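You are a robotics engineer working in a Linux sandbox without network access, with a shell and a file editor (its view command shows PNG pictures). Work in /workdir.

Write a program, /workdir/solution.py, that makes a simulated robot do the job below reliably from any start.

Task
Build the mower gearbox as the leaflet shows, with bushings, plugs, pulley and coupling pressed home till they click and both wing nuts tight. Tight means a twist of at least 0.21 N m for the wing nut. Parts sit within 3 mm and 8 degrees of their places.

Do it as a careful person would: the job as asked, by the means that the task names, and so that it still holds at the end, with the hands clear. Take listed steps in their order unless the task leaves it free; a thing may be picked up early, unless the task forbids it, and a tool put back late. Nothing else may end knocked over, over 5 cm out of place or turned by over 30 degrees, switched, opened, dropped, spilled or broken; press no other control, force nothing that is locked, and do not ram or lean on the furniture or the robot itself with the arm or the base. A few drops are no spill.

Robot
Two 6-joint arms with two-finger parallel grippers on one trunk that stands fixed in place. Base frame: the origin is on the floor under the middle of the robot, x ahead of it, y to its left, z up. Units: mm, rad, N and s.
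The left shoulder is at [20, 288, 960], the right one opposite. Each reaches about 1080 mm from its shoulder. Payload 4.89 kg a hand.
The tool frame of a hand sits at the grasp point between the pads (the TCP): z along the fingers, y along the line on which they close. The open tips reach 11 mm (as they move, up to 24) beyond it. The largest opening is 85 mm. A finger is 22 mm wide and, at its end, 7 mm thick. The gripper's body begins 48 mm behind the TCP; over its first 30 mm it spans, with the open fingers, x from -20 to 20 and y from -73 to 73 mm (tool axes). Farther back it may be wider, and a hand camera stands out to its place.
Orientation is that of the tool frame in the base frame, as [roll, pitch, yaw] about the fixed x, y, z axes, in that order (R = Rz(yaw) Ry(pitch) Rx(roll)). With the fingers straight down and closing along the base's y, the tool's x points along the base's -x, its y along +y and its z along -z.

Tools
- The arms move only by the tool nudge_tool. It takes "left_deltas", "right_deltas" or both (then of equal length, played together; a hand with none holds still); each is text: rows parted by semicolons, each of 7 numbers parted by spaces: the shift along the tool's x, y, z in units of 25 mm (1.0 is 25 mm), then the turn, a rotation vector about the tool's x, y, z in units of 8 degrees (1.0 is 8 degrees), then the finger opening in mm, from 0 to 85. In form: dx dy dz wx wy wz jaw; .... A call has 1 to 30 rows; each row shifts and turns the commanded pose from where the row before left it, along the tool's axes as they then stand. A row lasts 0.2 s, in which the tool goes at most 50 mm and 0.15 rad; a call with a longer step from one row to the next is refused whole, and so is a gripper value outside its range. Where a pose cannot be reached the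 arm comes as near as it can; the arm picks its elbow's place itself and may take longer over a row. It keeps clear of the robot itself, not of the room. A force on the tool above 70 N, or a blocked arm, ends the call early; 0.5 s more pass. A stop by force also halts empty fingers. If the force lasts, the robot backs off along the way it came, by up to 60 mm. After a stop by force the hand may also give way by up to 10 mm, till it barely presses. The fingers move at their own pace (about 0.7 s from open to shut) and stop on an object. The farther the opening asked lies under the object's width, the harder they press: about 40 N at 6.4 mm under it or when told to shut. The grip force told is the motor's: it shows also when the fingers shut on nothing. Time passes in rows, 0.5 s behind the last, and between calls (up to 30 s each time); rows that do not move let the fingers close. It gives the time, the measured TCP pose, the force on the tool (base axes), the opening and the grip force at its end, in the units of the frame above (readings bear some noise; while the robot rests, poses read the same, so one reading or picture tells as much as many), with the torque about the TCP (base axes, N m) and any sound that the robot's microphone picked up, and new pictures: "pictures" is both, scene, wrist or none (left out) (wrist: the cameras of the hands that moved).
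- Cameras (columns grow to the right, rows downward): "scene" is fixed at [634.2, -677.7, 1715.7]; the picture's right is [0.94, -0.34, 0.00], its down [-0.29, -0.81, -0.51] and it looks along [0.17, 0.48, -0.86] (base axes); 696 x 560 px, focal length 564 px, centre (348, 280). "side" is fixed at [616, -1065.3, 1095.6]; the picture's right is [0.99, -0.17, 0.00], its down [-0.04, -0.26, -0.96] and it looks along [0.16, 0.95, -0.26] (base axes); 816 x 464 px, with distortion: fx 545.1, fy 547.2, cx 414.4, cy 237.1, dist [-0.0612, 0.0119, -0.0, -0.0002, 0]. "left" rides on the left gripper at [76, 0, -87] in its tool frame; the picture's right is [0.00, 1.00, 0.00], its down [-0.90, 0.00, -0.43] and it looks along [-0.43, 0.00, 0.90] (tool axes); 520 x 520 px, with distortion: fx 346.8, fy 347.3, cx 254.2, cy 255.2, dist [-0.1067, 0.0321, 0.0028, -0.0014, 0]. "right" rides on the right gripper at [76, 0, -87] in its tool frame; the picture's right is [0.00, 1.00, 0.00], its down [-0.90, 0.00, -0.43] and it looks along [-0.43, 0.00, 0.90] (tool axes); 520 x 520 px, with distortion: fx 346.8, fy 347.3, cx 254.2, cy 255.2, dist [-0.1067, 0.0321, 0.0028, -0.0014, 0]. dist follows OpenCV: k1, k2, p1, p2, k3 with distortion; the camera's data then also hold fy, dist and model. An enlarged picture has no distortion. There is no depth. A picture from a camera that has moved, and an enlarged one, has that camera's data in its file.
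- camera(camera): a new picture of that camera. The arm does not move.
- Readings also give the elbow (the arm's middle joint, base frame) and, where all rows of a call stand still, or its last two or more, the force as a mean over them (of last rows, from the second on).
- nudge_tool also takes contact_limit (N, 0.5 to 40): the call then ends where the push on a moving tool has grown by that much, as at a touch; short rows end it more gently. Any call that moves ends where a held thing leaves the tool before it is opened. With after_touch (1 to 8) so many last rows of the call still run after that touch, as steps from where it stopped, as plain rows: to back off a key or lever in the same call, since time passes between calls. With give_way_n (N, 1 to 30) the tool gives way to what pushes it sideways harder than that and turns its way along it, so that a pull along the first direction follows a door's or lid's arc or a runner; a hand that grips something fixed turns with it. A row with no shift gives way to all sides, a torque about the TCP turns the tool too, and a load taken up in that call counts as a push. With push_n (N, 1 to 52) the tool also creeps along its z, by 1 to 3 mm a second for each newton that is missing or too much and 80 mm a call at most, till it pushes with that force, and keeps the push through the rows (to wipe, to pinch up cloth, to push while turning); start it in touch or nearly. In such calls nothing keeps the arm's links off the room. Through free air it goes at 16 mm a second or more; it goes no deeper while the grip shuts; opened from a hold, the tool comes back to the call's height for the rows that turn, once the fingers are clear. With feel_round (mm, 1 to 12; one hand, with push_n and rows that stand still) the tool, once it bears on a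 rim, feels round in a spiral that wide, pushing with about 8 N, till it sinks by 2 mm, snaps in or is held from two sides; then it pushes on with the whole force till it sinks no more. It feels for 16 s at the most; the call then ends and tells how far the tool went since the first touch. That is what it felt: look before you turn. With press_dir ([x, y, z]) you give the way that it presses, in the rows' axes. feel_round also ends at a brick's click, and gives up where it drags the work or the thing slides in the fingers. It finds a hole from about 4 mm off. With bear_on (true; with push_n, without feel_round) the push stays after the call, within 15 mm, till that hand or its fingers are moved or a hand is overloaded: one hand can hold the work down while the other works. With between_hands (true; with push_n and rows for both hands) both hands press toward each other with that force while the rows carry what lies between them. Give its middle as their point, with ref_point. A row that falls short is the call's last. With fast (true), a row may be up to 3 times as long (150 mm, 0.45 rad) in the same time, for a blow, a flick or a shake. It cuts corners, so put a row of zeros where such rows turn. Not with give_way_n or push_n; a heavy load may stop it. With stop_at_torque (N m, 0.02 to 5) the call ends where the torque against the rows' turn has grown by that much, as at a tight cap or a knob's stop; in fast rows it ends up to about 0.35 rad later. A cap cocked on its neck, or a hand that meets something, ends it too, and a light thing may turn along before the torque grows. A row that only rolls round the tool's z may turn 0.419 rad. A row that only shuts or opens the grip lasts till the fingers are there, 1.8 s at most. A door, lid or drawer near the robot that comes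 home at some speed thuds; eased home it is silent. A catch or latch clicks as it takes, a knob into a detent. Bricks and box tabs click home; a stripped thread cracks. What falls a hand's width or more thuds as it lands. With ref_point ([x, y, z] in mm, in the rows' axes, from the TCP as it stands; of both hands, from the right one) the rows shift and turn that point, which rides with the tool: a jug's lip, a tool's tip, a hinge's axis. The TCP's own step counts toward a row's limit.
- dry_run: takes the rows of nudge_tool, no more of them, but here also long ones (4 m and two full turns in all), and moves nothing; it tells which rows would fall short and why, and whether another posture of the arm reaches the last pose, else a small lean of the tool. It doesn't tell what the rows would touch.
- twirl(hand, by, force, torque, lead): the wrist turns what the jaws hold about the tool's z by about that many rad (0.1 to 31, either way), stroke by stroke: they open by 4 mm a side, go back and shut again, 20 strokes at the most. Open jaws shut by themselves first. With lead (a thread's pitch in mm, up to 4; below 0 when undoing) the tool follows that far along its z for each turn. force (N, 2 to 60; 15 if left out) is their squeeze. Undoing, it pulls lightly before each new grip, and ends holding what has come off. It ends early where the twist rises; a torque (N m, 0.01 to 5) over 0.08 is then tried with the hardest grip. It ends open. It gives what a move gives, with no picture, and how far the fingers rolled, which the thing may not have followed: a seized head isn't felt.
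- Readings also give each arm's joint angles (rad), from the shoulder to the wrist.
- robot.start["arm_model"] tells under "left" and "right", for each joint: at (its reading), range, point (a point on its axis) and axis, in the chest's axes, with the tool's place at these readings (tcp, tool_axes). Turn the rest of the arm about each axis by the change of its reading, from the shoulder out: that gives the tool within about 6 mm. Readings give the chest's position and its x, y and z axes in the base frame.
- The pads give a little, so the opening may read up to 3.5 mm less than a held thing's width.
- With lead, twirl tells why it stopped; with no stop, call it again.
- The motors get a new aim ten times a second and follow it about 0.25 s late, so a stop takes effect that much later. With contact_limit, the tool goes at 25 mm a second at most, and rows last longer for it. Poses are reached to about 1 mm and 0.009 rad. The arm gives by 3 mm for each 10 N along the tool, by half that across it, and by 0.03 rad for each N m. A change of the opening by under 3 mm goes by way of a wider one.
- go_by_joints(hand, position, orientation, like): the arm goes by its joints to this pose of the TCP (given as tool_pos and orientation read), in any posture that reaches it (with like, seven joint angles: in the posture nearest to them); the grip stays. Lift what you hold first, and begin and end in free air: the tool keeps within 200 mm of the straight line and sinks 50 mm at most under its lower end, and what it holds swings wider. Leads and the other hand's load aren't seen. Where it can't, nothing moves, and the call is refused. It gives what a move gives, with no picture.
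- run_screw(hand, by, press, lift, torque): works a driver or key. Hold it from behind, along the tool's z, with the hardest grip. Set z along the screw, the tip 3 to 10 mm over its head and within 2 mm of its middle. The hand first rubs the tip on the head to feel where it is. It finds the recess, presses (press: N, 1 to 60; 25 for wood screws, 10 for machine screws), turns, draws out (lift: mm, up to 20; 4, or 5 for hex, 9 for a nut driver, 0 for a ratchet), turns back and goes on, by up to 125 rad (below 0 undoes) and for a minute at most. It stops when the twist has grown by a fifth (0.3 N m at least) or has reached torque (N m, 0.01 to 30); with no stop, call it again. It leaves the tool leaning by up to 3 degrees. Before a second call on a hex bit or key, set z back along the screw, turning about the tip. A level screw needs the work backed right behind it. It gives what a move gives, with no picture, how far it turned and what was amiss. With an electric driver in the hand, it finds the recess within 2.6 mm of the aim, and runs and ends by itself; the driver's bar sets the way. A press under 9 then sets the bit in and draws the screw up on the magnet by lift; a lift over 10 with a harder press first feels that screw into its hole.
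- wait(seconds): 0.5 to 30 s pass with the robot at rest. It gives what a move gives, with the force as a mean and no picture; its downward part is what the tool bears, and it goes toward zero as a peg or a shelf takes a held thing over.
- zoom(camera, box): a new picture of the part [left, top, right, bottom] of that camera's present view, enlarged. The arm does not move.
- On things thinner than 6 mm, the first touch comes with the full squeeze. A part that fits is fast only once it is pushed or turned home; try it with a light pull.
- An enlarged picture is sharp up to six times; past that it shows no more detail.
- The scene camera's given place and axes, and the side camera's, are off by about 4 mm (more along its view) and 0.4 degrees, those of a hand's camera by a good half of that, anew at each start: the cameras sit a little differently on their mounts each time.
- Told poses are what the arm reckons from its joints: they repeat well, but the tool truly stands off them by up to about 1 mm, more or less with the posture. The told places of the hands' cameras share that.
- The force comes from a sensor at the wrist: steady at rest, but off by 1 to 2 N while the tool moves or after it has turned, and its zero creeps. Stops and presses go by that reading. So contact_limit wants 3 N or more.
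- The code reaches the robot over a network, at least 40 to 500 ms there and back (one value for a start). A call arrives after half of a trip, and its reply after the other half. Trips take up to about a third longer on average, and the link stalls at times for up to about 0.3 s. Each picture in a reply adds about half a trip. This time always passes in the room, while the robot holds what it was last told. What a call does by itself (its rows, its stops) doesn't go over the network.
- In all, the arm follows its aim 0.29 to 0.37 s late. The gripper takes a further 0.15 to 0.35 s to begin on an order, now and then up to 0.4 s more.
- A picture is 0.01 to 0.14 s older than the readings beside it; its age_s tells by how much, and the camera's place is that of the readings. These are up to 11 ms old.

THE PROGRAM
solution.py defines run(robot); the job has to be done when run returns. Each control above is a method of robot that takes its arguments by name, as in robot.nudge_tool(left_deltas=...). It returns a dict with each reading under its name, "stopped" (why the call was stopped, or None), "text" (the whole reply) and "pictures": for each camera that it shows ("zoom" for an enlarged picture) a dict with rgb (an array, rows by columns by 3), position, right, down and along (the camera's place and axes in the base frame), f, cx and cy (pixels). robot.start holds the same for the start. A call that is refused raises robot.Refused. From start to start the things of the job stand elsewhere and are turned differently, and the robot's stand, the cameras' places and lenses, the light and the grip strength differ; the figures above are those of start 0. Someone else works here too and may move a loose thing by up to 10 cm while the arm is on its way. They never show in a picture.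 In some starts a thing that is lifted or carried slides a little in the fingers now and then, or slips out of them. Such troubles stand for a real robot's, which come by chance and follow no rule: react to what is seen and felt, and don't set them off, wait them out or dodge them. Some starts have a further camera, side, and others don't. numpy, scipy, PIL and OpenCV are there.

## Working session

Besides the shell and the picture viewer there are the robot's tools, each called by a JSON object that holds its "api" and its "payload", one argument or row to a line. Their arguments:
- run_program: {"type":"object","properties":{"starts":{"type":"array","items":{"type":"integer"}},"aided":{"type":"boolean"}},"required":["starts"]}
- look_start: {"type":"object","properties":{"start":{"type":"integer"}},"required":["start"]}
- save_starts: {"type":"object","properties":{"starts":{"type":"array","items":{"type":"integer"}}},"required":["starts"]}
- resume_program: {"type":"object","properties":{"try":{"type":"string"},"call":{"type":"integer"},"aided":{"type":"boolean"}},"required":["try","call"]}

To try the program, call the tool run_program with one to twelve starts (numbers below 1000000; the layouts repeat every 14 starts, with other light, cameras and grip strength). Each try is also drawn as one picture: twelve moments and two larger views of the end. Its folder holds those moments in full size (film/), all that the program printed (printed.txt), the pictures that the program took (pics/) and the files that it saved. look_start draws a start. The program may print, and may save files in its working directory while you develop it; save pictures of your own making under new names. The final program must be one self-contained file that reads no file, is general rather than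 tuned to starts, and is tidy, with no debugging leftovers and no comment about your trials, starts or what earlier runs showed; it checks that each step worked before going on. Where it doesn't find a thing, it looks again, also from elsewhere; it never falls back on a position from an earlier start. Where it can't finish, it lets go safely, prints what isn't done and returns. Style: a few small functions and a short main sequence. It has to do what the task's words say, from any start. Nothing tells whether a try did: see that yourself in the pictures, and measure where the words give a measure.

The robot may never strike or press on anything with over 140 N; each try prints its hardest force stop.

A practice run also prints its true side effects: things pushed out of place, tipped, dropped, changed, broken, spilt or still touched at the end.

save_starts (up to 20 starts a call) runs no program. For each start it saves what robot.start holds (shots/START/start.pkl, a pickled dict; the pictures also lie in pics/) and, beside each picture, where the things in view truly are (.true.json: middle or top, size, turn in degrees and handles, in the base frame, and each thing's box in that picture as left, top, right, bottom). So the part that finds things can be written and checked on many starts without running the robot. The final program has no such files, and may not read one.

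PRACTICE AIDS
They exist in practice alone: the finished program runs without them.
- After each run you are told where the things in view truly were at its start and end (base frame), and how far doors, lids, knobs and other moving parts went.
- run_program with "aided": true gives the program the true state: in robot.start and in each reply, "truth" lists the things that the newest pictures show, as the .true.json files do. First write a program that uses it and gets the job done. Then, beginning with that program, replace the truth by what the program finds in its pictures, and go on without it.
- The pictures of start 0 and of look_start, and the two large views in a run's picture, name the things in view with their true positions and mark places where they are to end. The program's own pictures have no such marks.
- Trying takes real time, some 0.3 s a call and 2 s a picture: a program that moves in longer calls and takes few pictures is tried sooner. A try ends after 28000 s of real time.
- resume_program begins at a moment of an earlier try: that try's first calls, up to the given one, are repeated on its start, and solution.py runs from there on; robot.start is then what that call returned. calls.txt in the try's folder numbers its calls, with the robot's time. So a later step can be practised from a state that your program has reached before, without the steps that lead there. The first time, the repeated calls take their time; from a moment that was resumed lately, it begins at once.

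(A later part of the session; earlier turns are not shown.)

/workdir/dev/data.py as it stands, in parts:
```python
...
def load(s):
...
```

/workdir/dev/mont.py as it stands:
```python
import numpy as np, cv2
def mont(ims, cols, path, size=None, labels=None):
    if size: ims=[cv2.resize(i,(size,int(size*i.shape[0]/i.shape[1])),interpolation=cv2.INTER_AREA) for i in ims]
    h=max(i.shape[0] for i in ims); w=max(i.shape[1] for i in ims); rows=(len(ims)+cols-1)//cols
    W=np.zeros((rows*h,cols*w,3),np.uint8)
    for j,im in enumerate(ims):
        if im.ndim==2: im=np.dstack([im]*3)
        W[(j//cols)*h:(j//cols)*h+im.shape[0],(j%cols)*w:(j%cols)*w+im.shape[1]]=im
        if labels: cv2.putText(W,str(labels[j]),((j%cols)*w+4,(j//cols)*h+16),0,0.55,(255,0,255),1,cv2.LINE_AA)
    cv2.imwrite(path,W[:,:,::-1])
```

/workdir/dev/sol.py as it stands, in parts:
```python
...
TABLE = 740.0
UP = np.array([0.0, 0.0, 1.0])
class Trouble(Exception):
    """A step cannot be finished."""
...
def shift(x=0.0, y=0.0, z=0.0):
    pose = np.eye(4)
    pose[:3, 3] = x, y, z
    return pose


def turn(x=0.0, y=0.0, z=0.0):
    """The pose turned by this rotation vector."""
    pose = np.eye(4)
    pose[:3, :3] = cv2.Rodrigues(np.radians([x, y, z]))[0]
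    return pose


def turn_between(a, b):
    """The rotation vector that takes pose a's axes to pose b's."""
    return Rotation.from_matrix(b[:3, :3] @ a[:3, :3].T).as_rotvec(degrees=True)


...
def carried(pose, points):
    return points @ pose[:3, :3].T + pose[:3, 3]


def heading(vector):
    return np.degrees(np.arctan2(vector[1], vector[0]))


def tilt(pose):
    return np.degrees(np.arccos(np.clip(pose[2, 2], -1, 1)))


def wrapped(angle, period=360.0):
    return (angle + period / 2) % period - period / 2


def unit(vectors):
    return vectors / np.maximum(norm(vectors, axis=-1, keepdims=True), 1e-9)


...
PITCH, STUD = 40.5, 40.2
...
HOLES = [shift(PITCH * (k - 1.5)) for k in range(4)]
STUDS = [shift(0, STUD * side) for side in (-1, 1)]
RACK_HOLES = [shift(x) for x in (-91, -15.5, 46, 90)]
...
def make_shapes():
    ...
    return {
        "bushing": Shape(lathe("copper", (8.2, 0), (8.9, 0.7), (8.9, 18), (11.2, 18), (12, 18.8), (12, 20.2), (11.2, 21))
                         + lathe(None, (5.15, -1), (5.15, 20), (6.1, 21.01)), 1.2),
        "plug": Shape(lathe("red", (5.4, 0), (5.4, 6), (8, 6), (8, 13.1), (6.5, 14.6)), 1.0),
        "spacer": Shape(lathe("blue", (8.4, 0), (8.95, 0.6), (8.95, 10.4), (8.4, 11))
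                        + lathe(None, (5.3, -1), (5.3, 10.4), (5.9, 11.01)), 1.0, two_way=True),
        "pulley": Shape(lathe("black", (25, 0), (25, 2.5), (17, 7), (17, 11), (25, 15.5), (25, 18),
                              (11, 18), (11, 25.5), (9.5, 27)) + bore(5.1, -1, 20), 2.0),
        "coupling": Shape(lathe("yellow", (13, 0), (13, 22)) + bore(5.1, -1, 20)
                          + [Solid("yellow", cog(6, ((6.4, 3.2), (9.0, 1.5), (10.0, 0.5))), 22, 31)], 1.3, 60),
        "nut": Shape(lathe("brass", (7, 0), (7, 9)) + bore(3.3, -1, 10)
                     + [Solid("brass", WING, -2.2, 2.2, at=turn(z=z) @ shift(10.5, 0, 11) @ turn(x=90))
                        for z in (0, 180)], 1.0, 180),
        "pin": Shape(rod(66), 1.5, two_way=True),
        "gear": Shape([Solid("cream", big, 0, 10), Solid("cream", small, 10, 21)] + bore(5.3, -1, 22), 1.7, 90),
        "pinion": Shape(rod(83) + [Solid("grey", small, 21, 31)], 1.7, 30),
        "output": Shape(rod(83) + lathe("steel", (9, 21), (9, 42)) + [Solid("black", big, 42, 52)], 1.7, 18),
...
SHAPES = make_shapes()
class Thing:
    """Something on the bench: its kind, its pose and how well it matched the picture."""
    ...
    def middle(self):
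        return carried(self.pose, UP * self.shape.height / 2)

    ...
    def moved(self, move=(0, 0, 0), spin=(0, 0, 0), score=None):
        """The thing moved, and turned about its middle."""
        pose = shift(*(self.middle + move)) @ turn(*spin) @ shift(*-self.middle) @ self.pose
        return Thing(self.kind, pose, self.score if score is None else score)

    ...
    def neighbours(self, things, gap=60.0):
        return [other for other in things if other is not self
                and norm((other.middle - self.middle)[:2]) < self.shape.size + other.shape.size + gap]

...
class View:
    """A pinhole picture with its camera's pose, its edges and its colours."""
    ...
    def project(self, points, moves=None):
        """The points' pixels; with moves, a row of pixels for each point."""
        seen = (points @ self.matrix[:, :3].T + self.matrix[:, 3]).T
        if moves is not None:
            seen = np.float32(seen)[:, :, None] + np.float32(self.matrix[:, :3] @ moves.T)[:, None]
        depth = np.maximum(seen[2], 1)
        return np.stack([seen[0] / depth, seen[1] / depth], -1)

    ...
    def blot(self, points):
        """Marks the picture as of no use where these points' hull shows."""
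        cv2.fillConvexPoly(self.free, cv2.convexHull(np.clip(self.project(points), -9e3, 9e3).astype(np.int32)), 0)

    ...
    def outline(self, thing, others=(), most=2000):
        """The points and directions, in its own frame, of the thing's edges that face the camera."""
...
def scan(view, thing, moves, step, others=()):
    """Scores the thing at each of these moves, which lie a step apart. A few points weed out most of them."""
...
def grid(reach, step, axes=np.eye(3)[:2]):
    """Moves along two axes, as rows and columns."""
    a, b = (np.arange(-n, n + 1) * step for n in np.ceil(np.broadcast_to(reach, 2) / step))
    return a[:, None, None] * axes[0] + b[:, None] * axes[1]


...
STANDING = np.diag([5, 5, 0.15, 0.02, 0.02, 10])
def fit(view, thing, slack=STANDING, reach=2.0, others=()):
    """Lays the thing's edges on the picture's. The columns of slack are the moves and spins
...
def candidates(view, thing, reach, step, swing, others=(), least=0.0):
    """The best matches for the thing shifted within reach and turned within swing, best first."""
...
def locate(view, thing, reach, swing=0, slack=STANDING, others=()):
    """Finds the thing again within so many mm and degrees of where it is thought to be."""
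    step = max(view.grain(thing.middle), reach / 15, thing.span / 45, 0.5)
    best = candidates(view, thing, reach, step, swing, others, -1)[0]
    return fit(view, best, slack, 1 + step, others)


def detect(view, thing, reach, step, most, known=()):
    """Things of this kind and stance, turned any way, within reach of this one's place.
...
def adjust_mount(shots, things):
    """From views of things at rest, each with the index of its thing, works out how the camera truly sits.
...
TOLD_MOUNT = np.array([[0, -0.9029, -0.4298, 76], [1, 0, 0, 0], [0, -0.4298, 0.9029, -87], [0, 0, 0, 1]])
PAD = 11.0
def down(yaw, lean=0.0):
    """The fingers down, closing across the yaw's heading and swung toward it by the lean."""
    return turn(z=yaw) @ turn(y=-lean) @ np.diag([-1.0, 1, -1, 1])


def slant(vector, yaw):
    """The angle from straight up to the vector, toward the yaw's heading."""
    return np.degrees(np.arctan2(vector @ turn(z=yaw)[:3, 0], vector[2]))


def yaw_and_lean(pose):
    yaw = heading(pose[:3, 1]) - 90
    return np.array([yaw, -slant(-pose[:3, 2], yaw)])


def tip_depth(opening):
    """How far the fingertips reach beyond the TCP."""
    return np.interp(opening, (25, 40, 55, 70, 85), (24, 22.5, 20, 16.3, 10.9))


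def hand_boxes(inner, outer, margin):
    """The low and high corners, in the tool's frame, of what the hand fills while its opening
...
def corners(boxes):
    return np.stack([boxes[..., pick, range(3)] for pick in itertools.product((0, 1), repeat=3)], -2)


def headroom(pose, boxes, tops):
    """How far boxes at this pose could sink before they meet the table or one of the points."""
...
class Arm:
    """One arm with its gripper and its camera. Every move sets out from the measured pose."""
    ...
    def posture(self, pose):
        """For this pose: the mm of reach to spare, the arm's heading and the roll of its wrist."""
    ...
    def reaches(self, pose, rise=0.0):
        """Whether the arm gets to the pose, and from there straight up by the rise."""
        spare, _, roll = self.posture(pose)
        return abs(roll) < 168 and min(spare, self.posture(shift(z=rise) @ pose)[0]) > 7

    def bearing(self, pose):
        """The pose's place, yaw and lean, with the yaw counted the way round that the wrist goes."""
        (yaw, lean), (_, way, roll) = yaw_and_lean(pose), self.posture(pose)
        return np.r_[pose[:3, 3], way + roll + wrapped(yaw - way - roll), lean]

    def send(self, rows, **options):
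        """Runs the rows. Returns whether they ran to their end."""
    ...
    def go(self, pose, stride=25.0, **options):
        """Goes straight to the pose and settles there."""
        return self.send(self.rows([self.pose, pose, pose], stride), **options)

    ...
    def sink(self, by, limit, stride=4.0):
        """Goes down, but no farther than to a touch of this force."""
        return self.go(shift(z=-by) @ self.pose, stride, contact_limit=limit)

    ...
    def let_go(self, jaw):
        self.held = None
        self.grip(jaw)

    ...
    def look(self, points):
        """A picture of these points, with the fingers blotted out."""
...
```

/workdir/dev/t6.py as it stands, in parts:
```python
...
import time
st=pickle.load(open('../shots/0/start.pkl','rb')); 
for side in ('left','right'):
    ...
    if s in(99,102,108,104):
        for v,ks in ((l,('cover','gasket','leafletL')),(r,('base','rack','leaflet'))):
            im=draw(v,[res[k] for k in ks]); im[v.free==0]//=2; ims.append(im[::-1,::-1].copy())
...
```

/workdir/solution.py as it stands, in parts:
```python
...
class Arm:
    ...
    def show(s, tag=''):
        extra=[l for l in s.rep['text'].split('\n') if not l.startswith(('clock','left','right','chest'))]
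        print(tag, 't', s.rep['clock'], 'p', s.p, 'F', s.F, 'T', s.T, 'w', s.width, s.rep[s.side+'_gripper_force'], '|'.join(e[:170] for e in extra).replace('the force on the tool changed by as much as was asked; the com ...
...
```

```bash
cd /workdir/dev; cat > src/40_bench.py <<'E'

# ---------------------------------------------------------------- the bench

COUNTS = {"gear": 2, "output": 1, "pulley": 1, "coupling": 1, "bushing": 4, "pinion": 1, "spacer": 2, "plug": 2, "nut": 2}
CELLS = [np.array([x, y, TABLE]) for row, y in enumerate((-570, -360, -150, 60, 270))
         for x in (690, 860, 1030)[::1 - 2 * (row % 2)]]
BIG_THINGS = {  # where to look first, the pose to try there, and how far the thing may be turned from it
    "base": ((870, -200), turn(z=-90), 25), "rack": ((930, -330), turn(z=-90), 45),
    "leaflet": ((1050, -50), np.eye(4), 25), "gasket": ((900, 200), shift(z=14), 90), "cover": ((800, 220), np.eye(4), 90),
}
SEEN = 0.38


class Bench:
    """The arms and all that is known to stand on the table."""

    def __init__(self, robot):
        self.sounds = Counter()
        self.arms = [Arm(robot, side, self.sounds) for side in ("right", "left")]
        self.busy = None
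        self.fixed, self.loose, self.ghosts = [], [], []
        self.base = self.cover = None
        self.last_seen = {}

    @property
    def things(self):
        return self.fixed + self.loose

    def tops(self, but=None):
        """The highest point over each bit of the table that something covers."""
        points = np.vstack([[0, 0, 0]] + [thing.points() for thing in self.things if thing is not but])
        points = points[np.argsort(-points[:, 2])]
        return points[np.unique(np.round(points[:, :2] / 2) @ (1, 4096), return_index=True)[1]]

    def travel(self, arm, goal, jaw=None, but=None):
        """Takes the arm to the goal, once the other one is out of the way."""
        for other in self.arms:
            if other is not arm and self.busy is not arm:
                other.travel(other.home, self.tops())
        self.busy = arm
        arm.travel(goal, self.tops(but), jaw)

    def replace(self, old, new):
        for group in (self.fixed, self.loose):
            group[:] = [new if thing is old else thing for thing in group if new or thing is not old]


def square(centre, reach):
    return centre + grid(reach, reach).reshape(-1, 3)


def viewpoint(bench, point, distance, yaw=0.0, lean=0.0, arms=None):
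    """An arm and a pose, near this yaw and lean, from which its camera has the point in the middle."""
    arms = arms or sorted(bench.arms, key=lambda arm: norm(point - arm.shoulder) - 60 * (arm is bench.busy))
    tops, boxes = bench.tops(), hand_boxes(85, 85, 5)
    changes = sorted(itertools.product((0, -25, 25, -50, 50), range(0, 41, 8), range(len(arms)), (0, 30, 60)), key=sum_of_sizes)
    for more_yaw, more_lean, k, farther in changes:
        axes = down(yaw + more_yaw, lean + more_lean)
        pose = shift(*point - (axes @ TOLD_MOUNT @ shift(z=distance + farther))[:3, 3]) @ axes
        if arms[k].reaches(pose) and headroom(pose, boxes, tops) > 12:
            return arms[k], pose
    return None, None


def sum_of_sizes(change):
    return np.abs(change) @ (1, 1, 20, 0.2)


def look_at(bench, point, distance, reach, yaw=0.0, lean=0.0, arms=None):
    """A view of the square round the point, or None where no camera gets there."""
    arm, pose = viewpoint(bench, point, distance, yaw, lean, arms)
    if arm is None:
        return None
    bench.travel(arm, pose, 85)
    return arm.look(point + square(0, reach) @ (arm.pose @ TOLD_MOUNT)[:3, :3].T)


def find_big(bench, kind, near=None):
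    """Finds one of the large things in a wide view, from elsewhere if need be."""
    place, stance, swing = BIG_THINGS[kind]
    place = np.r_[place if near is None else near[:2], TABLE]
    stances = [stance, np.eye(4)] if kind == "gasket" and near is not None else [stance]
    for move, yaw in (((0, 0, 0), 0), ((-80, 0, 0), 25), ((0, 150, 0), -25), ((0, -150, 0), 25), ((80, 0, 0), -25)):
        view = look_at(bench, place + move, 520, 300, yaw, 8)
        guesses = [guess for stance in stances if view
                   for guess in candidates(view, Thing(kind, shift(*place + move) @ stance), 220, 6, swing, least=0.15)[:3]]
        best = max((locate(view, guess, 9, 3) for guess in guesses), key=lambda thing: thing.score, default=None)
        say("big", best)  # dev
        if best and best.score > SEEN:
            return best
    raise Trouble(f"the {kind} was not found")


def calibrate(bench, arm, things):
    """Looks at the things from all sides to learn how the arm's camera sits; the base comes first.
    Returns the things as measured, with the base standing where it was known to."""
    outlooks = [(205, yaw, 0) for yaw in (-135, -45, 45, 135)] + [(260, 0, 28), (420, 0, 0)]
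    shots = []
    for k, thing in reversed(list(enumerate(things))):
        for distance, yaw, lean in outlooks if k == len(things) - 1 else outlooks[1:3]:
            view = look_at(bench, thing.middle * (1, 1, 0) + (0, 0, TABLE + 35), distance, 80, yaw, lean, [arm])
            shots += [(view, k)] if view else []
    arm.mount, measured = adjust_mount(shots, things)
    offset = (things[0].pose - measured[0].pose)[:3, 3] * (UP if len(things) == 1 else 1)
    arm.offset += offset
    arm.pose = shift(*offset) @ arm.pose
    say("mount", arm.side, arm.mount[:3, 3], turn_between(np.eye(4), arm.mount), offset, len(shots))  # dev
    return [thing.moved(offset) for thing in measured]


def missing(bench, kind):
    return sum(thing.kind == kind for thing in bench.things) < COUNTS.get(kind, 2)


def take_stock(bench, found):
    """Adds the best of what was found to the loose things, but none twice and none too many."""
    for thing in sorted(found, key=lambda thing: -thing.score - 0.2 * (thing.kind == "gear")):
        taken = thing.neighbours([other for other in bench.loose + bench.ghosts], 0)
        twice = any(norm((other.middle - thing.middle)[:2]) < 0.8 * max(other.span, thing.span, 10) for other in taken)
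        if thing.score > SEEN and not twice and missing(bench, thing.kind):
            bench.loose.append(thing)


def sweep(bench, cells, wanted, yaw):
    """Looks over the cells for the wanted things, each given in a stance at the origin."""
    found = []
    for cell in cells:
        view = look_at(bench, cell, 420, 143, yaw)
        for thing in wanted if view else ():
            found += detect(view, Thing(thing.kind, shift(*cell) @ thing.pose), 135, 2.2,
                            COUNTS.get(thing.kind, 2) + 1, bench.things)
    return found


def survey(bench):
    """Finds everything on the table and sets both cameras true."""
    right, left = bench.arms
    bench.fixed = [find_big(bench, kind) for kind in ("base", "rack", "leaflet")]
    base, rack = bench.fixed[:2]
    bench.loose = [Thing("pin", rack.pose @ hole @ shift(z=6)) for hole in RACK_HOLES[2:]]
    bench.fixed[0] = bench.base = calibrate(bench, right, [base])[0]
    upright = [Thing(kind, np.eye(4)) for kind in COUNTS]
    found = sweep(bench, CELLS[:9], upright, 0)
    gasket, cover = find_big(bench, "gasket"), find_big(bench, "cover")
    bench.fixed.append(Thing("stand", shift(z=-14) @ gasket.pose))
    bench.loose += [gasket, cover]
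    bench.replace(cover, calibrate(bench, left, [bench.base, cover])[1])
    take_stock(bench, found + sweep(bench, CELLS[9:], upright, 0))


def search(bench, kind):
    """Looks for a thing in every stance: first round where it was last seen, then all over, then from other sides."""
    near = bench.last_seen.get(kind)
    if kind in BIG_THINGS:
        bench.loose.append(find_big(bench, kind, near))
        return
    wanted = [Thing(kind, stance) for stance in SHAPES[kind].stances]
    close = [] if near is None else [(near * (1, 1, 0) + TABLE * UP, yaw) for yaw in (0, 70, -70)]
    cells = CELLS if near is None else sorted(CELLS, key=lambda cell: norm(cell - near))
    for cell, yaw in close + [(cell, yaw) for yaw in (-20, 60) for cell in cells]:
        take_stock(bench, sweep(bench, [cell], wanted, yaw))
        if any(thing.kind == kind for thing in bench.loose):
            return
    raise Trouble(f"no {kind} was found")
E
cat > src/50_plan.py <<'E'

# ---------------------------------------------------------------- planning

# Heights in mm. band: the stretch of its axis that the pads may cover. mouth: where, over the base's
# underside, its foot meets what guides it. low, high: how far over its seat it is let go at best and at worst.
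Handling = namedtuple("Handling", "band mouth low high press")
HANDLING = {
    "bushing": Handling((11, 21), 34, 9, 14, 10), "pin": Handling((48, 66), 37, -1, 6, 0),
    "pinion": Handling((60, 83), 37, -1, 6, 0), "output": Handling((62, 83), 37, -1, 6, 0),
    "gear": Handling((11.5, 21), 82, 0, 5, 0), "spacer": Handling((2, 11), 82, 1, 20, 0),
    "gasket": Handling((-3, 1.5), 91, 1, 18, 0), "cover": Handling((36, 48), 91, -1, 2.5, 0),
    "nut": Handling((2, 9), 91, 4.5, 10, 0), "plug": Handling((7.5, 14.6), 89.5, 1.5, 4, 12),
    "pulley": Handling((20, 27), 99, 3, 13, 9), "coupling": Handling((13, 22), 99, 8, 17, 24),
}
GASKET_GRIPS = [(turn(z=half) @ at, cost) for half in (0, 180) for at, cost in
                [(shift(x, 36.35), 0) for x in (-36, 36)]
                + [(shift(1.5 * PITCH) @ turn(z=-a) @ shift(y=36.35), 25) for a in (30, 60, 90, 120, 150)]]
LEANS = np.arange(-55, 56, 5)
Target = namedtuple("Target", "point tilt facings low high")
Plan = namedtuple("Plan", "arm grip width spare goal drop")


def pinch_points(thing):
    """Where the fingertips' edge may cross the thing, with the hand's yaw there and what that costs."""
    low, high = HANDLING[thing.kind].band
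    if thing.kind == "gasket":
        places = [(thing.pose @ at @ shift(z=max(low, TABLE + 0.2 - thing.pose[2, 3])), cost) for at, cost in GASKET_GRIPS]
        return [(at[:3, 3], heading(at[:3, 0]) + half, cost) for at, cost in places for half in (0, 180)]
    if 10 < tilt(thing.pose) < 170:
        return [(carried(thing.pose, UP * (low + share * (high - low))), heading(thing.pose[:3, 2]) + half, 40 * share)
                for share in (0, 0.3, 0.6) for half in (0, 180)]
    flat_sided = thing.shape.symmetry == 180
    yaws = heading(thing.pose[:3, 0]) + np.array([0, 180]) if flat_sided else np.arange(0, 360, 15)
    return [(thing.middle + UP * (low - thing.shape.height / 2), yaw, 0) for yaw in yaws]


def pinch(thing, point, yaw, lean):
    """The pose of the fingertips' middle for this grip. Leaning, they take the thing near their lower corner."""
    sine = abs(np.sin(np.radians(lean)))
    if 10 < tilt(thing.pose) < 170:
        aside = max(0, PAD - (point[2] - thing.points()[:, 2].min() - 1.5) / max(sine, 0.01))
    else:
        aside = min(7, 14 * sine)
        point = point + UP * (PAD - aside) * sine
    return shift(*point) @ down(yaw, lean) @ shift(-np.sign(lean) * min(aside, PAD - 2))


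def girth(thing, tips):
    """From where to where, along the closing line, the thing lies between pads with these tips."""
    x, y, z = carried(inv(tips), thing.points()).T
    between = y[(np.abs(x) < PAD) & (z < 0) & (z > -37) & (np.abs(y) < (8 if thing.kind == "gasket" else 45))]
    return (between.min(), between.max()) if len(between) else (0, 0)


def either_way(thing):
    """The thing, and turned end for end if that makes no difference to it."""
    flipped = Thing(thing.kind, thing.pose @ shift(z=thing.shape.height) @ turn(x=180))
    return [thing, flipped] if thing.shape.two_way and tilt(thing.pose) > 10 else [thing]


def lean_cost(lean):
    return abs(lean) * (1.0 if lean > 0 else 1.5)


def grip_options(bench, thing, target):
    """The arms, grips and margins with which the thing could be brought to the target's tilt, cheapest first."""
    options = []
    for part in either_way(thing):
        for (point, yaw, cost), lean, side in itertools.product(pinch_points(part), LEANS, {-target.tilt, target.tilt}):
            end_lean = lean + wrapped(slant(part.pose[:3, 2], yaw) - side)
            if abs(end_lean) > (1 if thing.kind == "nut" and target.high > 1 else 60):
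                continue
            for arm, margin in itertools.product(bench.arms, (4.0, 1.5)):
                effort = abs(wrapped(yaw - yaw_and_lean(arm.pose)[0])) / 30 + 6 * (arm is not bench.busy) + 14 * (margin < 3)
                options.append((cost + effort + (lean_cost(lean) + lean_cost(end_lean)) / 2,
                                arm, margin, part, point, yaw, lean, end_lean))
    return [option[1:] for option in sorted(options, key=lambda option: option[0])]


def end_poses(part, grip, end_lean, target):
    """The hand's poses in which the part so gripped is at the target, the least turned first."""
    held = Thing(part.kind, down(0, end_lean) @ inv(grip) @ part.pose)
    foot = np.r_[held.middle[:2], held.points()[:, 2].min()]
    facing = heading(held.pose[:3, 2 if target.tilt else 0])
    yaws = np.arange(0, 360, 15) if target.facings is None else np.array(target.facings) - facing
    return [shift(*target.point) @ turn(z=yaw) @ shift(*-foot) @ down(0, end_lean)
            for yaw in sorted(yaws, key=lambda yaw: abs(wrapped(yaw - yaw_and_lean(grip)[0])) + abs(wrapped(yaw)) / 2)]


def plan_move(bench, thing, target):
    """The best way to take the thing to the target, or None."""
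    tops, drops = bench.tops(thing), {}
    rise = min(max(target.point[2] + 90 - TABLE, 90), 840 - target.point[2] + 25)

    def drop_at(arm, pose, width, spare, margin):
        key = (arm.side, margin, round(width), *np.round(pose[:3].ravel(), 1))
        if key not in drops:
            boxes = hand_boxes(width, width + 2 * spare, margin)
            drops[key] = max(target.low, 0.8 - headroom(pose, boxes, tops)) if arm.reaches(pose, rise) else np.inf
        return drops[key]

    for arm, margin, part, point, yaw, lean, end_lean in grip_options(bench, thing, target):
        tips = pinch(part, point, yaw, lean)
        if not arm.reaches(tips @ shift(z=-24), 60):
            continue
        low, high = girth(part, tips)
        width, spare = high - low, margin + 2.5
        grip = tips @ shift(y=(low + high) / 2, z=-tip_depth(width))
        if not 4 < width < 70 or headroom(grip, hand_boxes(width, width + 2 * spare, margin), tops) < 0.1:
            continue
        for goal in end_poses(part, grip, end_lean, target):
            drop = drop_at(arm, goal, width, 4, margin)
            if drop <= max(target.low, target.high - 1.5):
                return part, Plan(arm, grip, width, spare, goal, drop)
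    return None


def free_spots(bench, thing):
    """Places on the table before the base with room for the thing and the hand, the handiest first."""
    base, tops = bench.base.middle, bench.tops(thing)
    spots = (np.r_[base[:2], TABLE] + (-65, -50, 0) + grid((80, 340), 20)).reshape(-1, 3)
    room = cKDTree(tops[:, :2]).query(spots[:, :2])[0] - thing.shape.size
    cost = norm((spots - base)[:, :2] + (130, 0), axis=1) + 0.5 * norm(spots - thing.middle, axis=1) - 6 * np.minimum(room, 50)
    chosen = []
    for spot in spots[room > 8][np.argsort(cost[room > 8])]:
        if all(norm(spot - other) > 70 for other in chosen):
            chosen.append(spot)
    return chosen[:4]


def way_stations(bench, thing):
    """Where to set the thing down if it cannot go to its seat at once: upright, or else lying handily."""
    spots = free_spots(bench, thing)
    drop = 0.5 if thing.shape.height > 30 else 5.5
    lying = [tilt(pose) for pose in thing.shape.stances if 45 < tilt(pose) < 135][:1]
    return [Target(spot, slope, (180, 150, 210) if slope else None, -1, drop)
            for slope in [0] + lying + [tilt(thing.pose)] for spot in spots]
E
cat > src/60_work.py <<'E'

# ---------------------------------------------------------------- handling

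def twists(thing, pivot, moves, spins):
    """Slack for fit(): these moves, and these spins about the pivot."""
    swung = [np.r_[np.cross(np.radians(spin), thing.middle - pivot), spin] for spin in spins]
    return np.array([np.r_[move, 0, 0, 0] for move in moves] + swung).T


def look_closely(bench, arm, thing):
    """The loose thing as it shows from over it, or None if it is no longer there."""
    view = arm.look(np.vstack([thing.points() + move for move in square(0, 14)]))
    swing = thing.period / 2 if thing.period <= 90 else np.degrees(6 / max(thing.span, 15))
    slack = STANDING if thing.period < 360 else np.c_[np.diag([5, 5, 0.3, 1, 1, 10]), np.r_[0, 0, 0, 10 * thing.pose[:3, 2]]]
    found = locate(view, thing, 12, swing, slack, thing.neighbours(bench.things))
    say("close", found, found.middle - thing.middle, show=(view, found))  # dev
    return found if found.score > SEEN - 0.05 else None


def approach(bench, thing, plan):
    """Takes the open hand over the thing and looks. Returns the thing as it is seen now."""
    arm, opening = plan.arm, plan.width + 2 * plan.spare
    clear = headroom(plan.grip, hand_boxes(0, opening, 5), bench.tops())
    bench.travel(arm, shift(z=max(40, 16 - clear)) @ plan.grip, opening)
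    found = look_closely(bench, arm, thing)
    return found


def pick(bench, thing, plan):
    """Goes down from over the thing and grips it. Returns whether it is held."""
    arm = plan.arm
    arm.go(shift(z=arm.pose[2, 3] - plan.grip[2, 3]) @ plan.grip)
    if arm.go(plan.grip, 5.0, contact_limit=10) or arm.pose[2, 3] < plan.grip[2, 3] + 1.5:
        arm.grip(0)
    say("picked", arm.width, plan.width, (arm.pose - plan.grip)[:3, 3])  # dev
    if arm.jaw == 0 and arm.width > 3 and (abs(arm.width - plan.width) < 5 or tilt(thing.pose) > 10):
        arm.held = Thing(thing.kind, shift(y=-(inv(arm.pose) @ plan.grip)[1, 3]) @ inv(arm.pose) @ thing.pose)
        return True
    arm.grip(max(plan.width, arm.width) + 2 * plan.spare)
    arm.rise(50)
    return False


def in_hand(arm):
    return Thing(arm.held.kind, arm.pose @ arm.held.pose)


def see_held(arm, view, height_known=False):
    """Measures how the part lies in the fingers. It may have slid along the pads or turned on them."""
    part, (x, y, z) = in_hand(arm), arm.pose[:3, :3].T
    pivot, axis = carried(arm.pose, UP * 18), part.pose[:3, 2]
    toothed = 0 < part.shape.symmetry <= 90
    rolls = np.arange(-0.5, 0.5, 1 / 30 if part.kind == "gear" else 1 / 6) * part.shape.symmetry if toothed else [0]

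    def best_of(parts, moves):
        scores = np.array([scan(view, guess, moves, 0.8) for guess in parts]) - 0.006 * norm(moves, axis=1)
        k, m = np.unravel_index(scores.argmax(), scores.shape)
        return parts[k].moved(moves[m])

    def settle(guess, rise, reach):
        level = np.cross(y, UP)
        return fit(view, guess, twists(guess, pivot, (2 * level, 0.7 * y, rise * UP), (4 * y, 0.7 * level, 5 * axis)), reach)

    rolled = best_of([part.moved(spin=roll * axis) for roll in rolls], grid(2.4, 0.8, (np.cross(y, UP), y)).reshape(-1, 3))
    steady = settle(rolled, 0.3, 1.5)
    swung = [Thing(part.kind, shift(*pivot) @ turn(*angle * y) @ shift(*-pivot) @ rolled.pose) for angle in range(-15, 16, 3)]
    slid = settle(best_of(swung, grid(10, 0.8, (x, z)).reshape(-1, 3)), 4, 1.5)
    found = slid if slid.score > steady.score + 0.03 and not height_known else steady
    say("held", "steady %.2f" % steady.score, steady.middle - part.middle, "tilt %.1f" % tilt(steady.pose),  # dev
        "slid %.2f" % slid.score, slid.middle - part.middle, "tilt %.1f" % tilt(slid.pose), show=(view, found))  # dev
    if found.score > 0.25:
        arm.held = Thing(part.kind, inv(arm.pose) @ found.pose)


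def stood_at(part, foot, yaw=None, period=360):
    """The part's pose upright on this foot, turned to the yaw (give or take periods) if one is given."""
    lean = np.cross(part.pose[:3, 2], UP)
    pose = turn(*unit(lean) * tilt(part.pose)) @ shift(*-part.pose[:3, 3]) @ part.pose
    spin = 0 if yaw is None else wrapped(yaw - heading(pose[:3, 0]), period)
    return shift(*foot) @ turn(z=spin) @ pose


def set_down(bench, plan, target):
    """Puts the held part on the table."""
    arm = plan.arm
    bench.travel(arm, shift(z=14) @ plan.goal)
    see_held(arm, arm.look(in_hand(arm).points()))
    part = in_hand(arm)
    if target.tilt == 0:
        arm.go(stood_at(part, part.pose[:3, 3]) @ inv(arm.held.pose))
    arm.sink(in_hand(arm).points()[:, 2].min() - TABLE - plan.drop, 5, 2.0)
    part = in_hand(arm)
    bench.loose.append(part.moved(UP * (TABLE - part.points()[:, 2].min())))
    arm.let_go(arm.width + 8)


def fetch(bench, kind, seat):
    """Gets a part of this kind into a hand that can put it on the seat. Returns the plan for that."""
    looked = None
    for _ in range(24):
        if not any(thing.kind == kind for thing in bench.loose):
            search(bench, kind)
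        thing = looked or min((thing for thing in bench.loose if thing.kind == kind), key=lambda t: norm(t.middle - seat.point))
        targets = itertools.chain([seat], way_stations(bench, thing))
        target, (part, plan) = next(((t, move) for t in targets if (move := plan_move(bench, thing, t))), (None, (None, None)))
        if plan is None:
            raise Trouble(f"no hand can take the {kind}")
        say("plan", thing, plan.arm.side, yaw_and_lean(plan.grip), yaw_and_lean(plan.goal), "w %.1f spare %.1f drop %.1f" % plan[2:4] + (plan.drop,) if 0 else (plan.width, plan.spare, plan.drop), "seat" if target is seat else target.point)  # dev
        bench.last_seen[kind] = thing.middle
        away = inv(plan.arm.pose) @ shift(z=plan.arm.pose[2, 3] - plan.grip[2, 3]) @ plan.grip
        if not looked or norm(away[:3, 3]) > 13 or norm(turn_between(np.eye(4), away)) > 14:
            looked = approach(bench, thing, plan)
            bench.replace(thing, looked)
            continue
        looked = None
        if pick(bench, part, plan):
            bench.replace(thing, None)
            if target is seat:
                return plan
            set_down(bench, plan, target)
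    raise Trouble(f"the {kind} could not be picked up")


# ---------------------------------------------------------------- assembly

Step = namedtuple("Step", "kind place height")
STEPS = [*(Step("bushing", hole, 16) for hole in HOLES),
         Step("pinion", HOLES[0], 16), Step("pin", HOLES[1], 16), Step("pin", HOLES[2], 16),
         Step("gear", HOLES[1], 37), Step("spacer", HOLES[2], 37), Step("gear", HOLES[2], 48),
         Step("spacer", HOLES[1], 58), Step("output", HOLES[3], 16),
         Step("gasket", np.eye(4), 40), Step("cover", np.eye(4), 41.5), *(Step("nut", stud, 75.5) for stud in STUDS),
         Step("plug", HOLES[1], 83.5), Step("plug", HOLES[2], 83.5), Step("pulley", HOLES[0], 79.3), Step("coupling", HOLES[3], 79.3)]


def frame_of(bench, step):
    """The thing whose holes or studs set the step's seat."""
    return bench.cover if bench.cover and step.kind != "nut" else bench.base


def seat_in(frame, step):
    seat = frame.pose @ step.place
    seat[2, 3] = TABLE + step.height
    return seat


def wanted_yaw(bench, step, seat):
    """The yaw that the part must have, and its period; a wheel's teeth must fall between its mate's."""
    if step.kind in ("gasket", "cover"):
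        return heading(seat[:3, 0]), 180
    if step.kind in ("gear", "output"):
        mate = [thing for thing in bench.fixed if thing.kind in ("pinion", "gear")][-1]
        way = heading(seat[:3, 3] - mate.middle)
        return way + 180 - 18 * (heading(mate.pose[:3, 0]) - way) / 30, 18
    return None, 360


def align(bench, arm, step, height_known=False):
    """Looks at the held part and its seat together and brings it right over that. Returns the seat."""
    frame = frame_of(bench, step)
    mouth = TABLE + HANDLING[step.kind].mouth
    for _ in range(3):
        seat = seat_in(frame, step)
        view = arm.look(np.vstack([in_hand(arm).points(), square(np.r_[seat[:2, 3], min(mouth, 815)], 28)]))
        see_held(arm, view, height_known)
        part = in_hand(arm)
        others = [part] + [thing for thing in frame.neighbours(bench.fixed, 0) if thing.kind not in ("leaflet", "rack", "stand")]
        seen = fit(view, frame, np.diag([0.4, 0.4, 0.02, 0.001, 0.001, 0.1]), 1.5, others)
        seat = seat_in(seen, step)
        goal = stood_at(part, np.r_[seat[:2, 3], mouth + 3], *wanted_yaw(bench, step, seat))
        say("align", "frame %.2f" % seen.score, seen.middle - frame.middle, "move", (goal - part.pose)[:3, 3], turn_between(part.pose, goal), show=(view, seen))  # dev
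        arm.go(goal @ inv(arm.held.pose), 8.0)
        height_known = True
        if norm((goal - part.pose)[:2, 3]) < 0.8 and norm(turn_between(part.pose, goal)) < 2:
            break
    return seat


def insert(bench, plan, step):
    """Lowers the held part into its seat, feeling for the way where it sticks."""
    arm, how = plan.arm, HANDLING[step.kind]
    mouth = how.mouth - step.height
    bench.travel(arm, shift(z=mouth + 6) @ plan.goal)
    seat = align(bench, arm, step)

    def over():
        return in_hand(arm).pose[2, 3] - seat[2, 3]

    for attempt in range(10):
        arm.sink(over() - plan.drop, 6)
        say("sunk", "%.1f" % over(), arm.force)  # dev
        if over() < how.high:
            return seat
        if step.kind in ("gear", "output") and over() < 14:
            arm.rise(2.5)
            part = in_hand(arm)
            arm.go(part.moved(spin=UP * 3.5 * (attempt + 1) * (-1) ** attempt).pose @ inv(arm.held.pose))
        elif attempt % 2:
            arm.send([[0] * 6 + [arm.jaw]] * 3, push_n=7, feel_round=3, press_dir=list(-arm.pose[2, :3]))
        else:
            at_mouth = abs(over() - mouth) < 4
            if at_mouth:
                arm.held = Thing(step.kind, inv(arm.pose) @ shift(z=mouth - over()) @ in_hand(arm).pose)
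            arm.rise(mouth + 3 - over())
            seat = align(bench, arm, step, at_mouth)
    raise Trouble(f"the {step.kind} does not go in")


def over_top(bench, arm, top, width=0.0):
    """A pose in which the fingertips, so far apart, rest on this point and have room."""
    yaw, tops = yaw_and_lean(arm.pose)[0], bench.tops()
    tops = tops[norm(tops[:, :2] - top[:2], axis=1) > 26]
    for lean, more in itertools.product((0, 8, 16, 24), (0, 30, -30, 60, -60, 90, -90, 135, -135, 180)):
        pose = shift(*top) @ down(yaw + more, lean) @ shift(-PAD * (lean > 0), 0, -tip_depth(width))
        if arm.reaches(pose, 40) and headroom(pose, hand_boxes(width, width, 2), tops) > 2:
            return pose
    raise Trouble("the fingers cannot get there to press")


def press(bench, arm, thing, force):
    """Presses the thing home with the shut fingertips."""
    pose = over_top(bench, arm, carried(thing.pose, UP * thing.shape.height))
    bench.travel(arm, shift(z=26) @ pose, 0)
    arm.go(shift(z=-2 - force / 1.75) @ pose, 2.0, contact_limit=force)
    say("pressed", (arm.pose - pose)[:3, 3], arm.force, dict(bench.sounds))  # dev
    arm.rise(45)


def inspect(bench, arm, thing):
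    """The thing as it shows on its seat, or None."""
    top = carried(thing.pose, UP * thing.shape.height)
    arm.rise(max(0, top[2] + 42 - arm.pose[2, 3]))
    view = arm.look(np.vstack([thing.points() + (0, 0, z) for z in (-4, 14)] + [square(top, 20)]))
    others = thing.neighbours(bench.fixed, 0)
    period = thing.period if thing.period < 180 or thing.kind == "nut" else 0
    turns = [thing.moved(spin=UP * yaw) for yaw in np.arange(-period / 2, period / 2 + 0.1, 3)]
    moves = np.arange(-1.5, 16, 0.75)[:, None] * UP
    scores = np.array([scan(view, guess, moves, 1.0, others) for guess in turns]) - 0.004 * moves[:, 2]
    k, m = np.unravel_index(scores.argmax(), scores.shape)
    found = fit(view, turns[k].moved(moves[m]), np.diag([0.1, 0.1, 2, 0.2, 0.2, 3]), 1.5, others)
    say("inspect", found, found.middle - thing.middle, show=(view, found))  # dev
    return found if found.score > 0.3 else None


def tighten(bench, arm, nut):
    """Runs the wing nut down its stud by half turns until it is tight."""
    foot, wings = nut.pose[:3, 3].copy(), heading(nut.pose[:3, 0])
    for _ in range(24):
        poses = [shift(*foot + UP * (2.5 + tip_depth(14))) @ down(wings + half) for half in (0, 180)]
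        pose = max((pose for pose in poses if arm.reaches(pose)), key=lambda pose: arm.posture(pose)[2])
        arm.rise(max(0, pose[2, 3] + 21 - arm.pose[2, 3]))
        angle = arm.bearing(arm.pose)[3] - arm.bearing(pose)[3]
        count = int(abs(angle) / 23) + 1
        arm.send([[0, 0, 0, 0, 0, angle / count / 8, arm.jaw]] * count)
        arm.go(shift(z=21) @ pose)
        arm.go(pose, 12.0)
        arm.grip(0)
        if abs(arm.width - 14) > 3:
            raise Trouble("the wing nut was not gripped")
        start, slack = arm.bearing(arm.pose)[3], arm.torque[2]
        stopped = not arm.send([[0, 0, 0, 0, 0, 15 / 8, 0]] * 12, stop_at_torque=0.1, push_n=2)
        for _ in range(16 * stopped):
            if arm.torque[2] - slack > 0.42:
                break
            arm.send([[0, 0, 0, 0, 0, 4 / 8, 0]])
        twist, wings = arm.torque[2] - slack, yaw_and_lean(arm.pose)[0]
        foot[2] = max(foot[2] - (start - arm.bearing(arm.pose)[3]) / 360, TABLE + 75.5)
        say("stroke", "%.0f" % (start - arm.bearing(arm.pose)[3]), "twist %.2f" % twist, (arm.pose - pose)[:3, 3], arm.force, stopped)  # dev
        arm.grip(24)
        if twist > 0.4:
            return
    raise Trouble("the wing nut does not get tight")


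def install(bench, step):
    """Fetches the step's part, seats it, makes it fast and checks it."""
    how, seat = HANDLING[step.kind], seat_in(frame_of(bench, step), step)
    facings = heading(seat[:3, 0]) + np.array([0, 180]) if step.kind in ("gasket", "cover") else None
    plan = fetch(bench, step.kind, Target(seat[:3, 3], 0, facings, how.low, how.high))
    arm = plan.arm
    seat = insert(bench, plan, step)
    part = Thing(step.kind, stood_at(in_hand(arm), seat[:3, 3]))
    level = in_hand(arm).pose[2, 3]
    arm.let_go(arm.width + 8)
    bench.fixed.append(part)
    if step.kind == "nut":
        tighten(bench, arm, part.moved(UP * (level - seat[2, 3])))
    if how.press:
        press(bench, arm, part, how.press)
    seen = inspect(bench, arm, part)
    if seen is None or seen.pose[2, 3] > seat[2, 3] + 2:
        raise Trouble(f"the {step.kind} is not on its seat")
    bench.replace(part, seen.moved(UP * (seat[2, 3] - seen.pose[2, 3])))
    if step.kind == "cover":
        bench.cover = Thing("cover", stood_at(seen, np.r_[seen.pose[:2, 3], seat[2, 3]], heading(seat[:3, 0]), 360))


def run(robot):
    bench = Bench(robot)
    dev_start(bench)  # dev
    survey(bench)
    dev_survey(bench)  # dev
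    for step in STEPS:
        for attempt in range(5):
            try:
                say("STEP", step.kind)  # dev
                install(bench, step)
                break
            except Lost as trouble:
                say("LOST", trouble)  # dev
                arm = bench.busy
                bench.last_seen[step.kind] = in_hand(arm).middle
                arm.held = None
    bench.busy.travel(bench.busy.home, bench.tops())
E
cat > src/90_dev.py <<'E'


# ---------------------------------------------------------------- dev
import pickle, time
DEV = dict(n=0, clock=0, truth=[], bench=None, k=0)
np.set_printoptions(precision=2, suppress=True, linewidth=200)


def log(arm, reply):
    DEV["clock"] = reply["clock"]
    if reply["stopped"] and "changed by as much" not in reply["stopped"] and "torque grew" not in reply["stopped"]:
        print("   stop:", reply["stopped"][:150], arm.pose[:3, 3], "w", arm.width)
    for line in reply["text"].splitlines():
        if line.startswith("heard"): print("   ", line)


def keep_view(arm, view, reply):
    DEV["n"] += 1; view.n = DEV["n"]; DEV["truth"] = reply.get("truth") or []
    rec = dict(T=view.pose, tool=arm.pose, side=arm.side, width=arm.width, white=view.white, f=view.f, lens=view.lens, truth=DEV["truth"],
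               png=cv2.imencode(".png", view.rgb)[1], held=arm.held and (arm.held.kind, arm.held.pose),
               fixed=[(t.kind, t.pose) for t in DEV["bench"].fixed], loose=[(t.kind, t.pose) for t in DEV["bench"].loose])
    pickle.dump(rec, open("v%03d.pkl" % view.n, "wb"))


def brief(x):
    if isinstance(x, Thing): return "%s(%.1f %.1f %.1f y%.0f t%.0f s%.2f)" % (x.kind, *x.pose[:3, 3], heading(x.pose[:3, 0]), tilt(x.pose), x.score)
    if isinstance(x, float): return "%.1f" % x
    if isinstance(x, np.ndarray): return "[" + " ".join("%.1f" % v for v in x.ravel()) + "]"
    if isinstance(x, tuple): return "(" + " ".join(map(brief, x)) + ")"
    return str(x)


def say(*words, show=None):
    print("%4.0f" % DEV["clock"], *map(brief, words), "v%d" % show[0].n if show else "")
    if show:
        with open("shown.pkl", "ab") as f: pickle.dump((words[0], show[0].n, show[1].kind, show[1].pose, show[1].score), f)


def dev_start(bench):
    DEV["bench"] = bench


def dev_survey(bench):
    say("survey", *[t for t in bench.things], "cpu %.0f" % time.process_time())
E
cat > build.sh <<'E'
#!/bin/sh
cd /workdir/dev; cat src/[0-9]*.py > sol.py; python3 -m py_compile sol.py && cp sol.py ../solution.py
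E
cat > view.py <<'E'
# view.py RUN tag|a-b [cols] [size]: overlays of logged fits
import sys,glob
from data import *
def rundir(r): return glob.glob(f'/workdir/runs/{r}*')[0]
def getview(r,n):
    d=pickle.load(open(f'{rundir(r)}/v%03d.pkl'%n,'rb'))
    v=View(dict(rgb=cv2.imdecode(d['png'],1),f=d['f'],cx=d['lens'][0,2],cy=d['lens'][1,2]),d['T'],d['white']); v.d=d; v.n=n
    f=hand_boxes(d['width'],d['width'],.5)[:8]; f[:,0,0]=0
    for c in corners(f): v.blot(carried(d['tool'],c))
    v.fixed=[Thing(*t) for t in d['fixed']]; v.loose=[Thing(*t) for t in d['loose']]
    return v
def shown(r):
    out=[]
    try:
        f=open(rundir(r)+'/shown.pkl','rb')
        while 1: out.append(pickle.load(f))
    except (EOFError,FileNotFoundError): return out
if __name__=='__main__':
    r,sel=sys.argv[1:3]; S=shown(r)
    if sel[0].isdigit():
        ns=[n for p in sel.split(',') for n in (range(int(p.split('-')[0]),int(p.split('-')[-1])+1))]
    else: ns=sorted({s[1] for s in S if s[0]==sel})
    ims=[];lab=[]
    for n in ns:
        v=getview(r,n); im=v.rgb.copy(); l=f'{n}'
        for s,col in zip([s for s in S if s[1]==n],((255,0,255),(0,255,255),(0,255,0))):
            t=Thing(s[2],s[3]); l+=f' {s[0]} {s[4]:.2f}'
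            if len(sys.argv)>5: continue
            for u in v.project(carried(t.pose,v.outline(t,[o for o in t.neighbours(v.fixed,0) if norm(o.middle-t.middle)>3 or o.kind!=t.kind] if s[0]!='held' else ())[0])):
                if abs(u).max()<2000: cv2.circle(im,(int(u[0]*8),int(u[1]*8)),9,col,-1,cv2.LINE_AA,3)
        im[v.free==0]=im[v.free==0]//2+40
        ims.append(im[::-1,::-1].copy()); lab.append(l)
    mont(ims,int(sys.argv[3]) if len(sys.argv)>3 else 4,'/workdir/pics/m.png',int(sys.argv[4]) if len(sys.argv)>4 else 400,lab)
E
sh build.sh; wc -l sol.py
cat > t7.py <<'E'
# offline planner test on the recorded layouts
from data import *
import sol,time,sys
BIG=pickle.load(open('BIG.pkl','rb')); st=pickle.load(open('../shots/0/start.pkl','rb'))
class R: start=st
for s in map(int,sys.argv[1:]):
    D=load(s); B=BIG[s]; b=Bench(R); b.busy=b.arms[0]
    lf=max((B['leaflet'],B['leafletL']),key=lambda p:-abs(p[0,3]-1045))
    b.base=Thing('base',B['base']); b.fixed=[b.base,Thing('rack',B['rack']),Thing('leaflet',lf),Thing('stand',shift(z=-14)@B['gasket'])]
    b.loose=[t for t in D['things'] if t.kind not in('cover','gasket')]+[Thing('cover',B['cover']),Thing('gasket',B['gasket'])]
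    out=[]; t0=time.process_time()
    for step in STEPS:
        how=HANDLING[step.kind]; seat=seat_in(b.base,step)
        c=[t for t in b.loose if t.kind==step.kind]
        if not c: c=[Thing(step.kind,shift(700,-300,740))]; b.loose+=c
        th=min(c,key=lambda t:norm(t.middle-seat[:3,3]))
        fac=heading(seat[:3,0])+np.array([0,180]) if step.kind in('gasket','cover') else None
        T=Target(seat[:3,3],0,fac,how.low,how.high); txt=step.kind[:4]
        for hop in range(3):
            for tg in [T]+way_stations(b,th):
                m=plan_move(b,th,tg)
                if m: break
            if not m: txt+=' FAIL%s'%th.middle.round(); break
            p=m[1]; g,e=yaw_and_lean(p.grip),yaw_and_lean(p.goal); b.busy=p.arm; p.arm.pose=p.goal
            txt+=' %s%.0f/%.0f>%.0f%s%s'%(p.arm.side[0],*g,e[0],'!' if p.spare<5 else '','' if p.drop==tg.low else ' d%.0f'%p.drop)
            if tg is T: break
            n=Thing(th.kind,p.goal@inv(p.grip)@th.pose); b.replace(th,n); th=n; txt+=' VIA'
        b.replace(th,None); b.fixed.append(Thing(step.kind,seat)); out.append(txt)
    print(s,'%.0fs'%(time.process_time()-t0),' | '.join(out))
E
export OMP_NUM_THREADS=1 OPENBLAS_NUM_THREADS=1; python3 t7.py 99 100 106
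```

```text
1494 sol.py
99 13s bush l0/-0>0 | bush l0/-0>0 | bush r0/-0>0 | bush r0/-0>0 | pini r15/15>15 | pin r15/5>15 d0 | pin r15/5>15 | gear l0/15>45 d3 | spac r15/20>15 d16 | gear r15/-0>30 | spac r30/-0>30 d10 | outp r30/-0>30 | gask l-268/-0>90 d15 | cove l88/5>-90 | nut l-66/-0>-60 d6 | nut r0/-0>0 | plug r0/-0>0 | plug r0/-0>0 | pull r0/-0>0 | coup r0/-0>0
100 8s bush r0/15>15 | bush r15/-0>15 | bush r15/-0>15 | bush r15/-0>15 | pini r15/-0>15 | pin r15/5>15 d0 | pin r15/5>15 | gear r15/10>-90 | spac r-15/5>15 d18 | gear r15/-0>30 | spac r30/-0>30 d10 | outp r30/-0>30 | gask l-17/45>-0 d9 | cove r-268/15>90 | nut r75/-0>75 d6 | nut r0/-0>0 | plug r-135/-25>-135 | plug r-135/-0>-135 | pull r-135/-0>-135 | coup r-135/-0>-135
106 6s bush r0/-0>0 | bush l-15/15>15 | bush r0/-0>0 | bush r0/5>0 | pini r0/-0>0 | pin r0/-0>0 d2 | pin r0/-0>0 | gear r0/10>-90 | spac r15/15>15 d16 | gear r15/35>45 d1 | spac r45/-0>45 d10 | outp r45/-0>45 | gask l-265/-0>-269 d15 | cove l87/5>-89 | nut r-268/-0>90 | nut r0/-0>0 | plug r0/-0>0 | plug r0/-0>0 | pull r0/-0>0 | coup r0/-0>0
```

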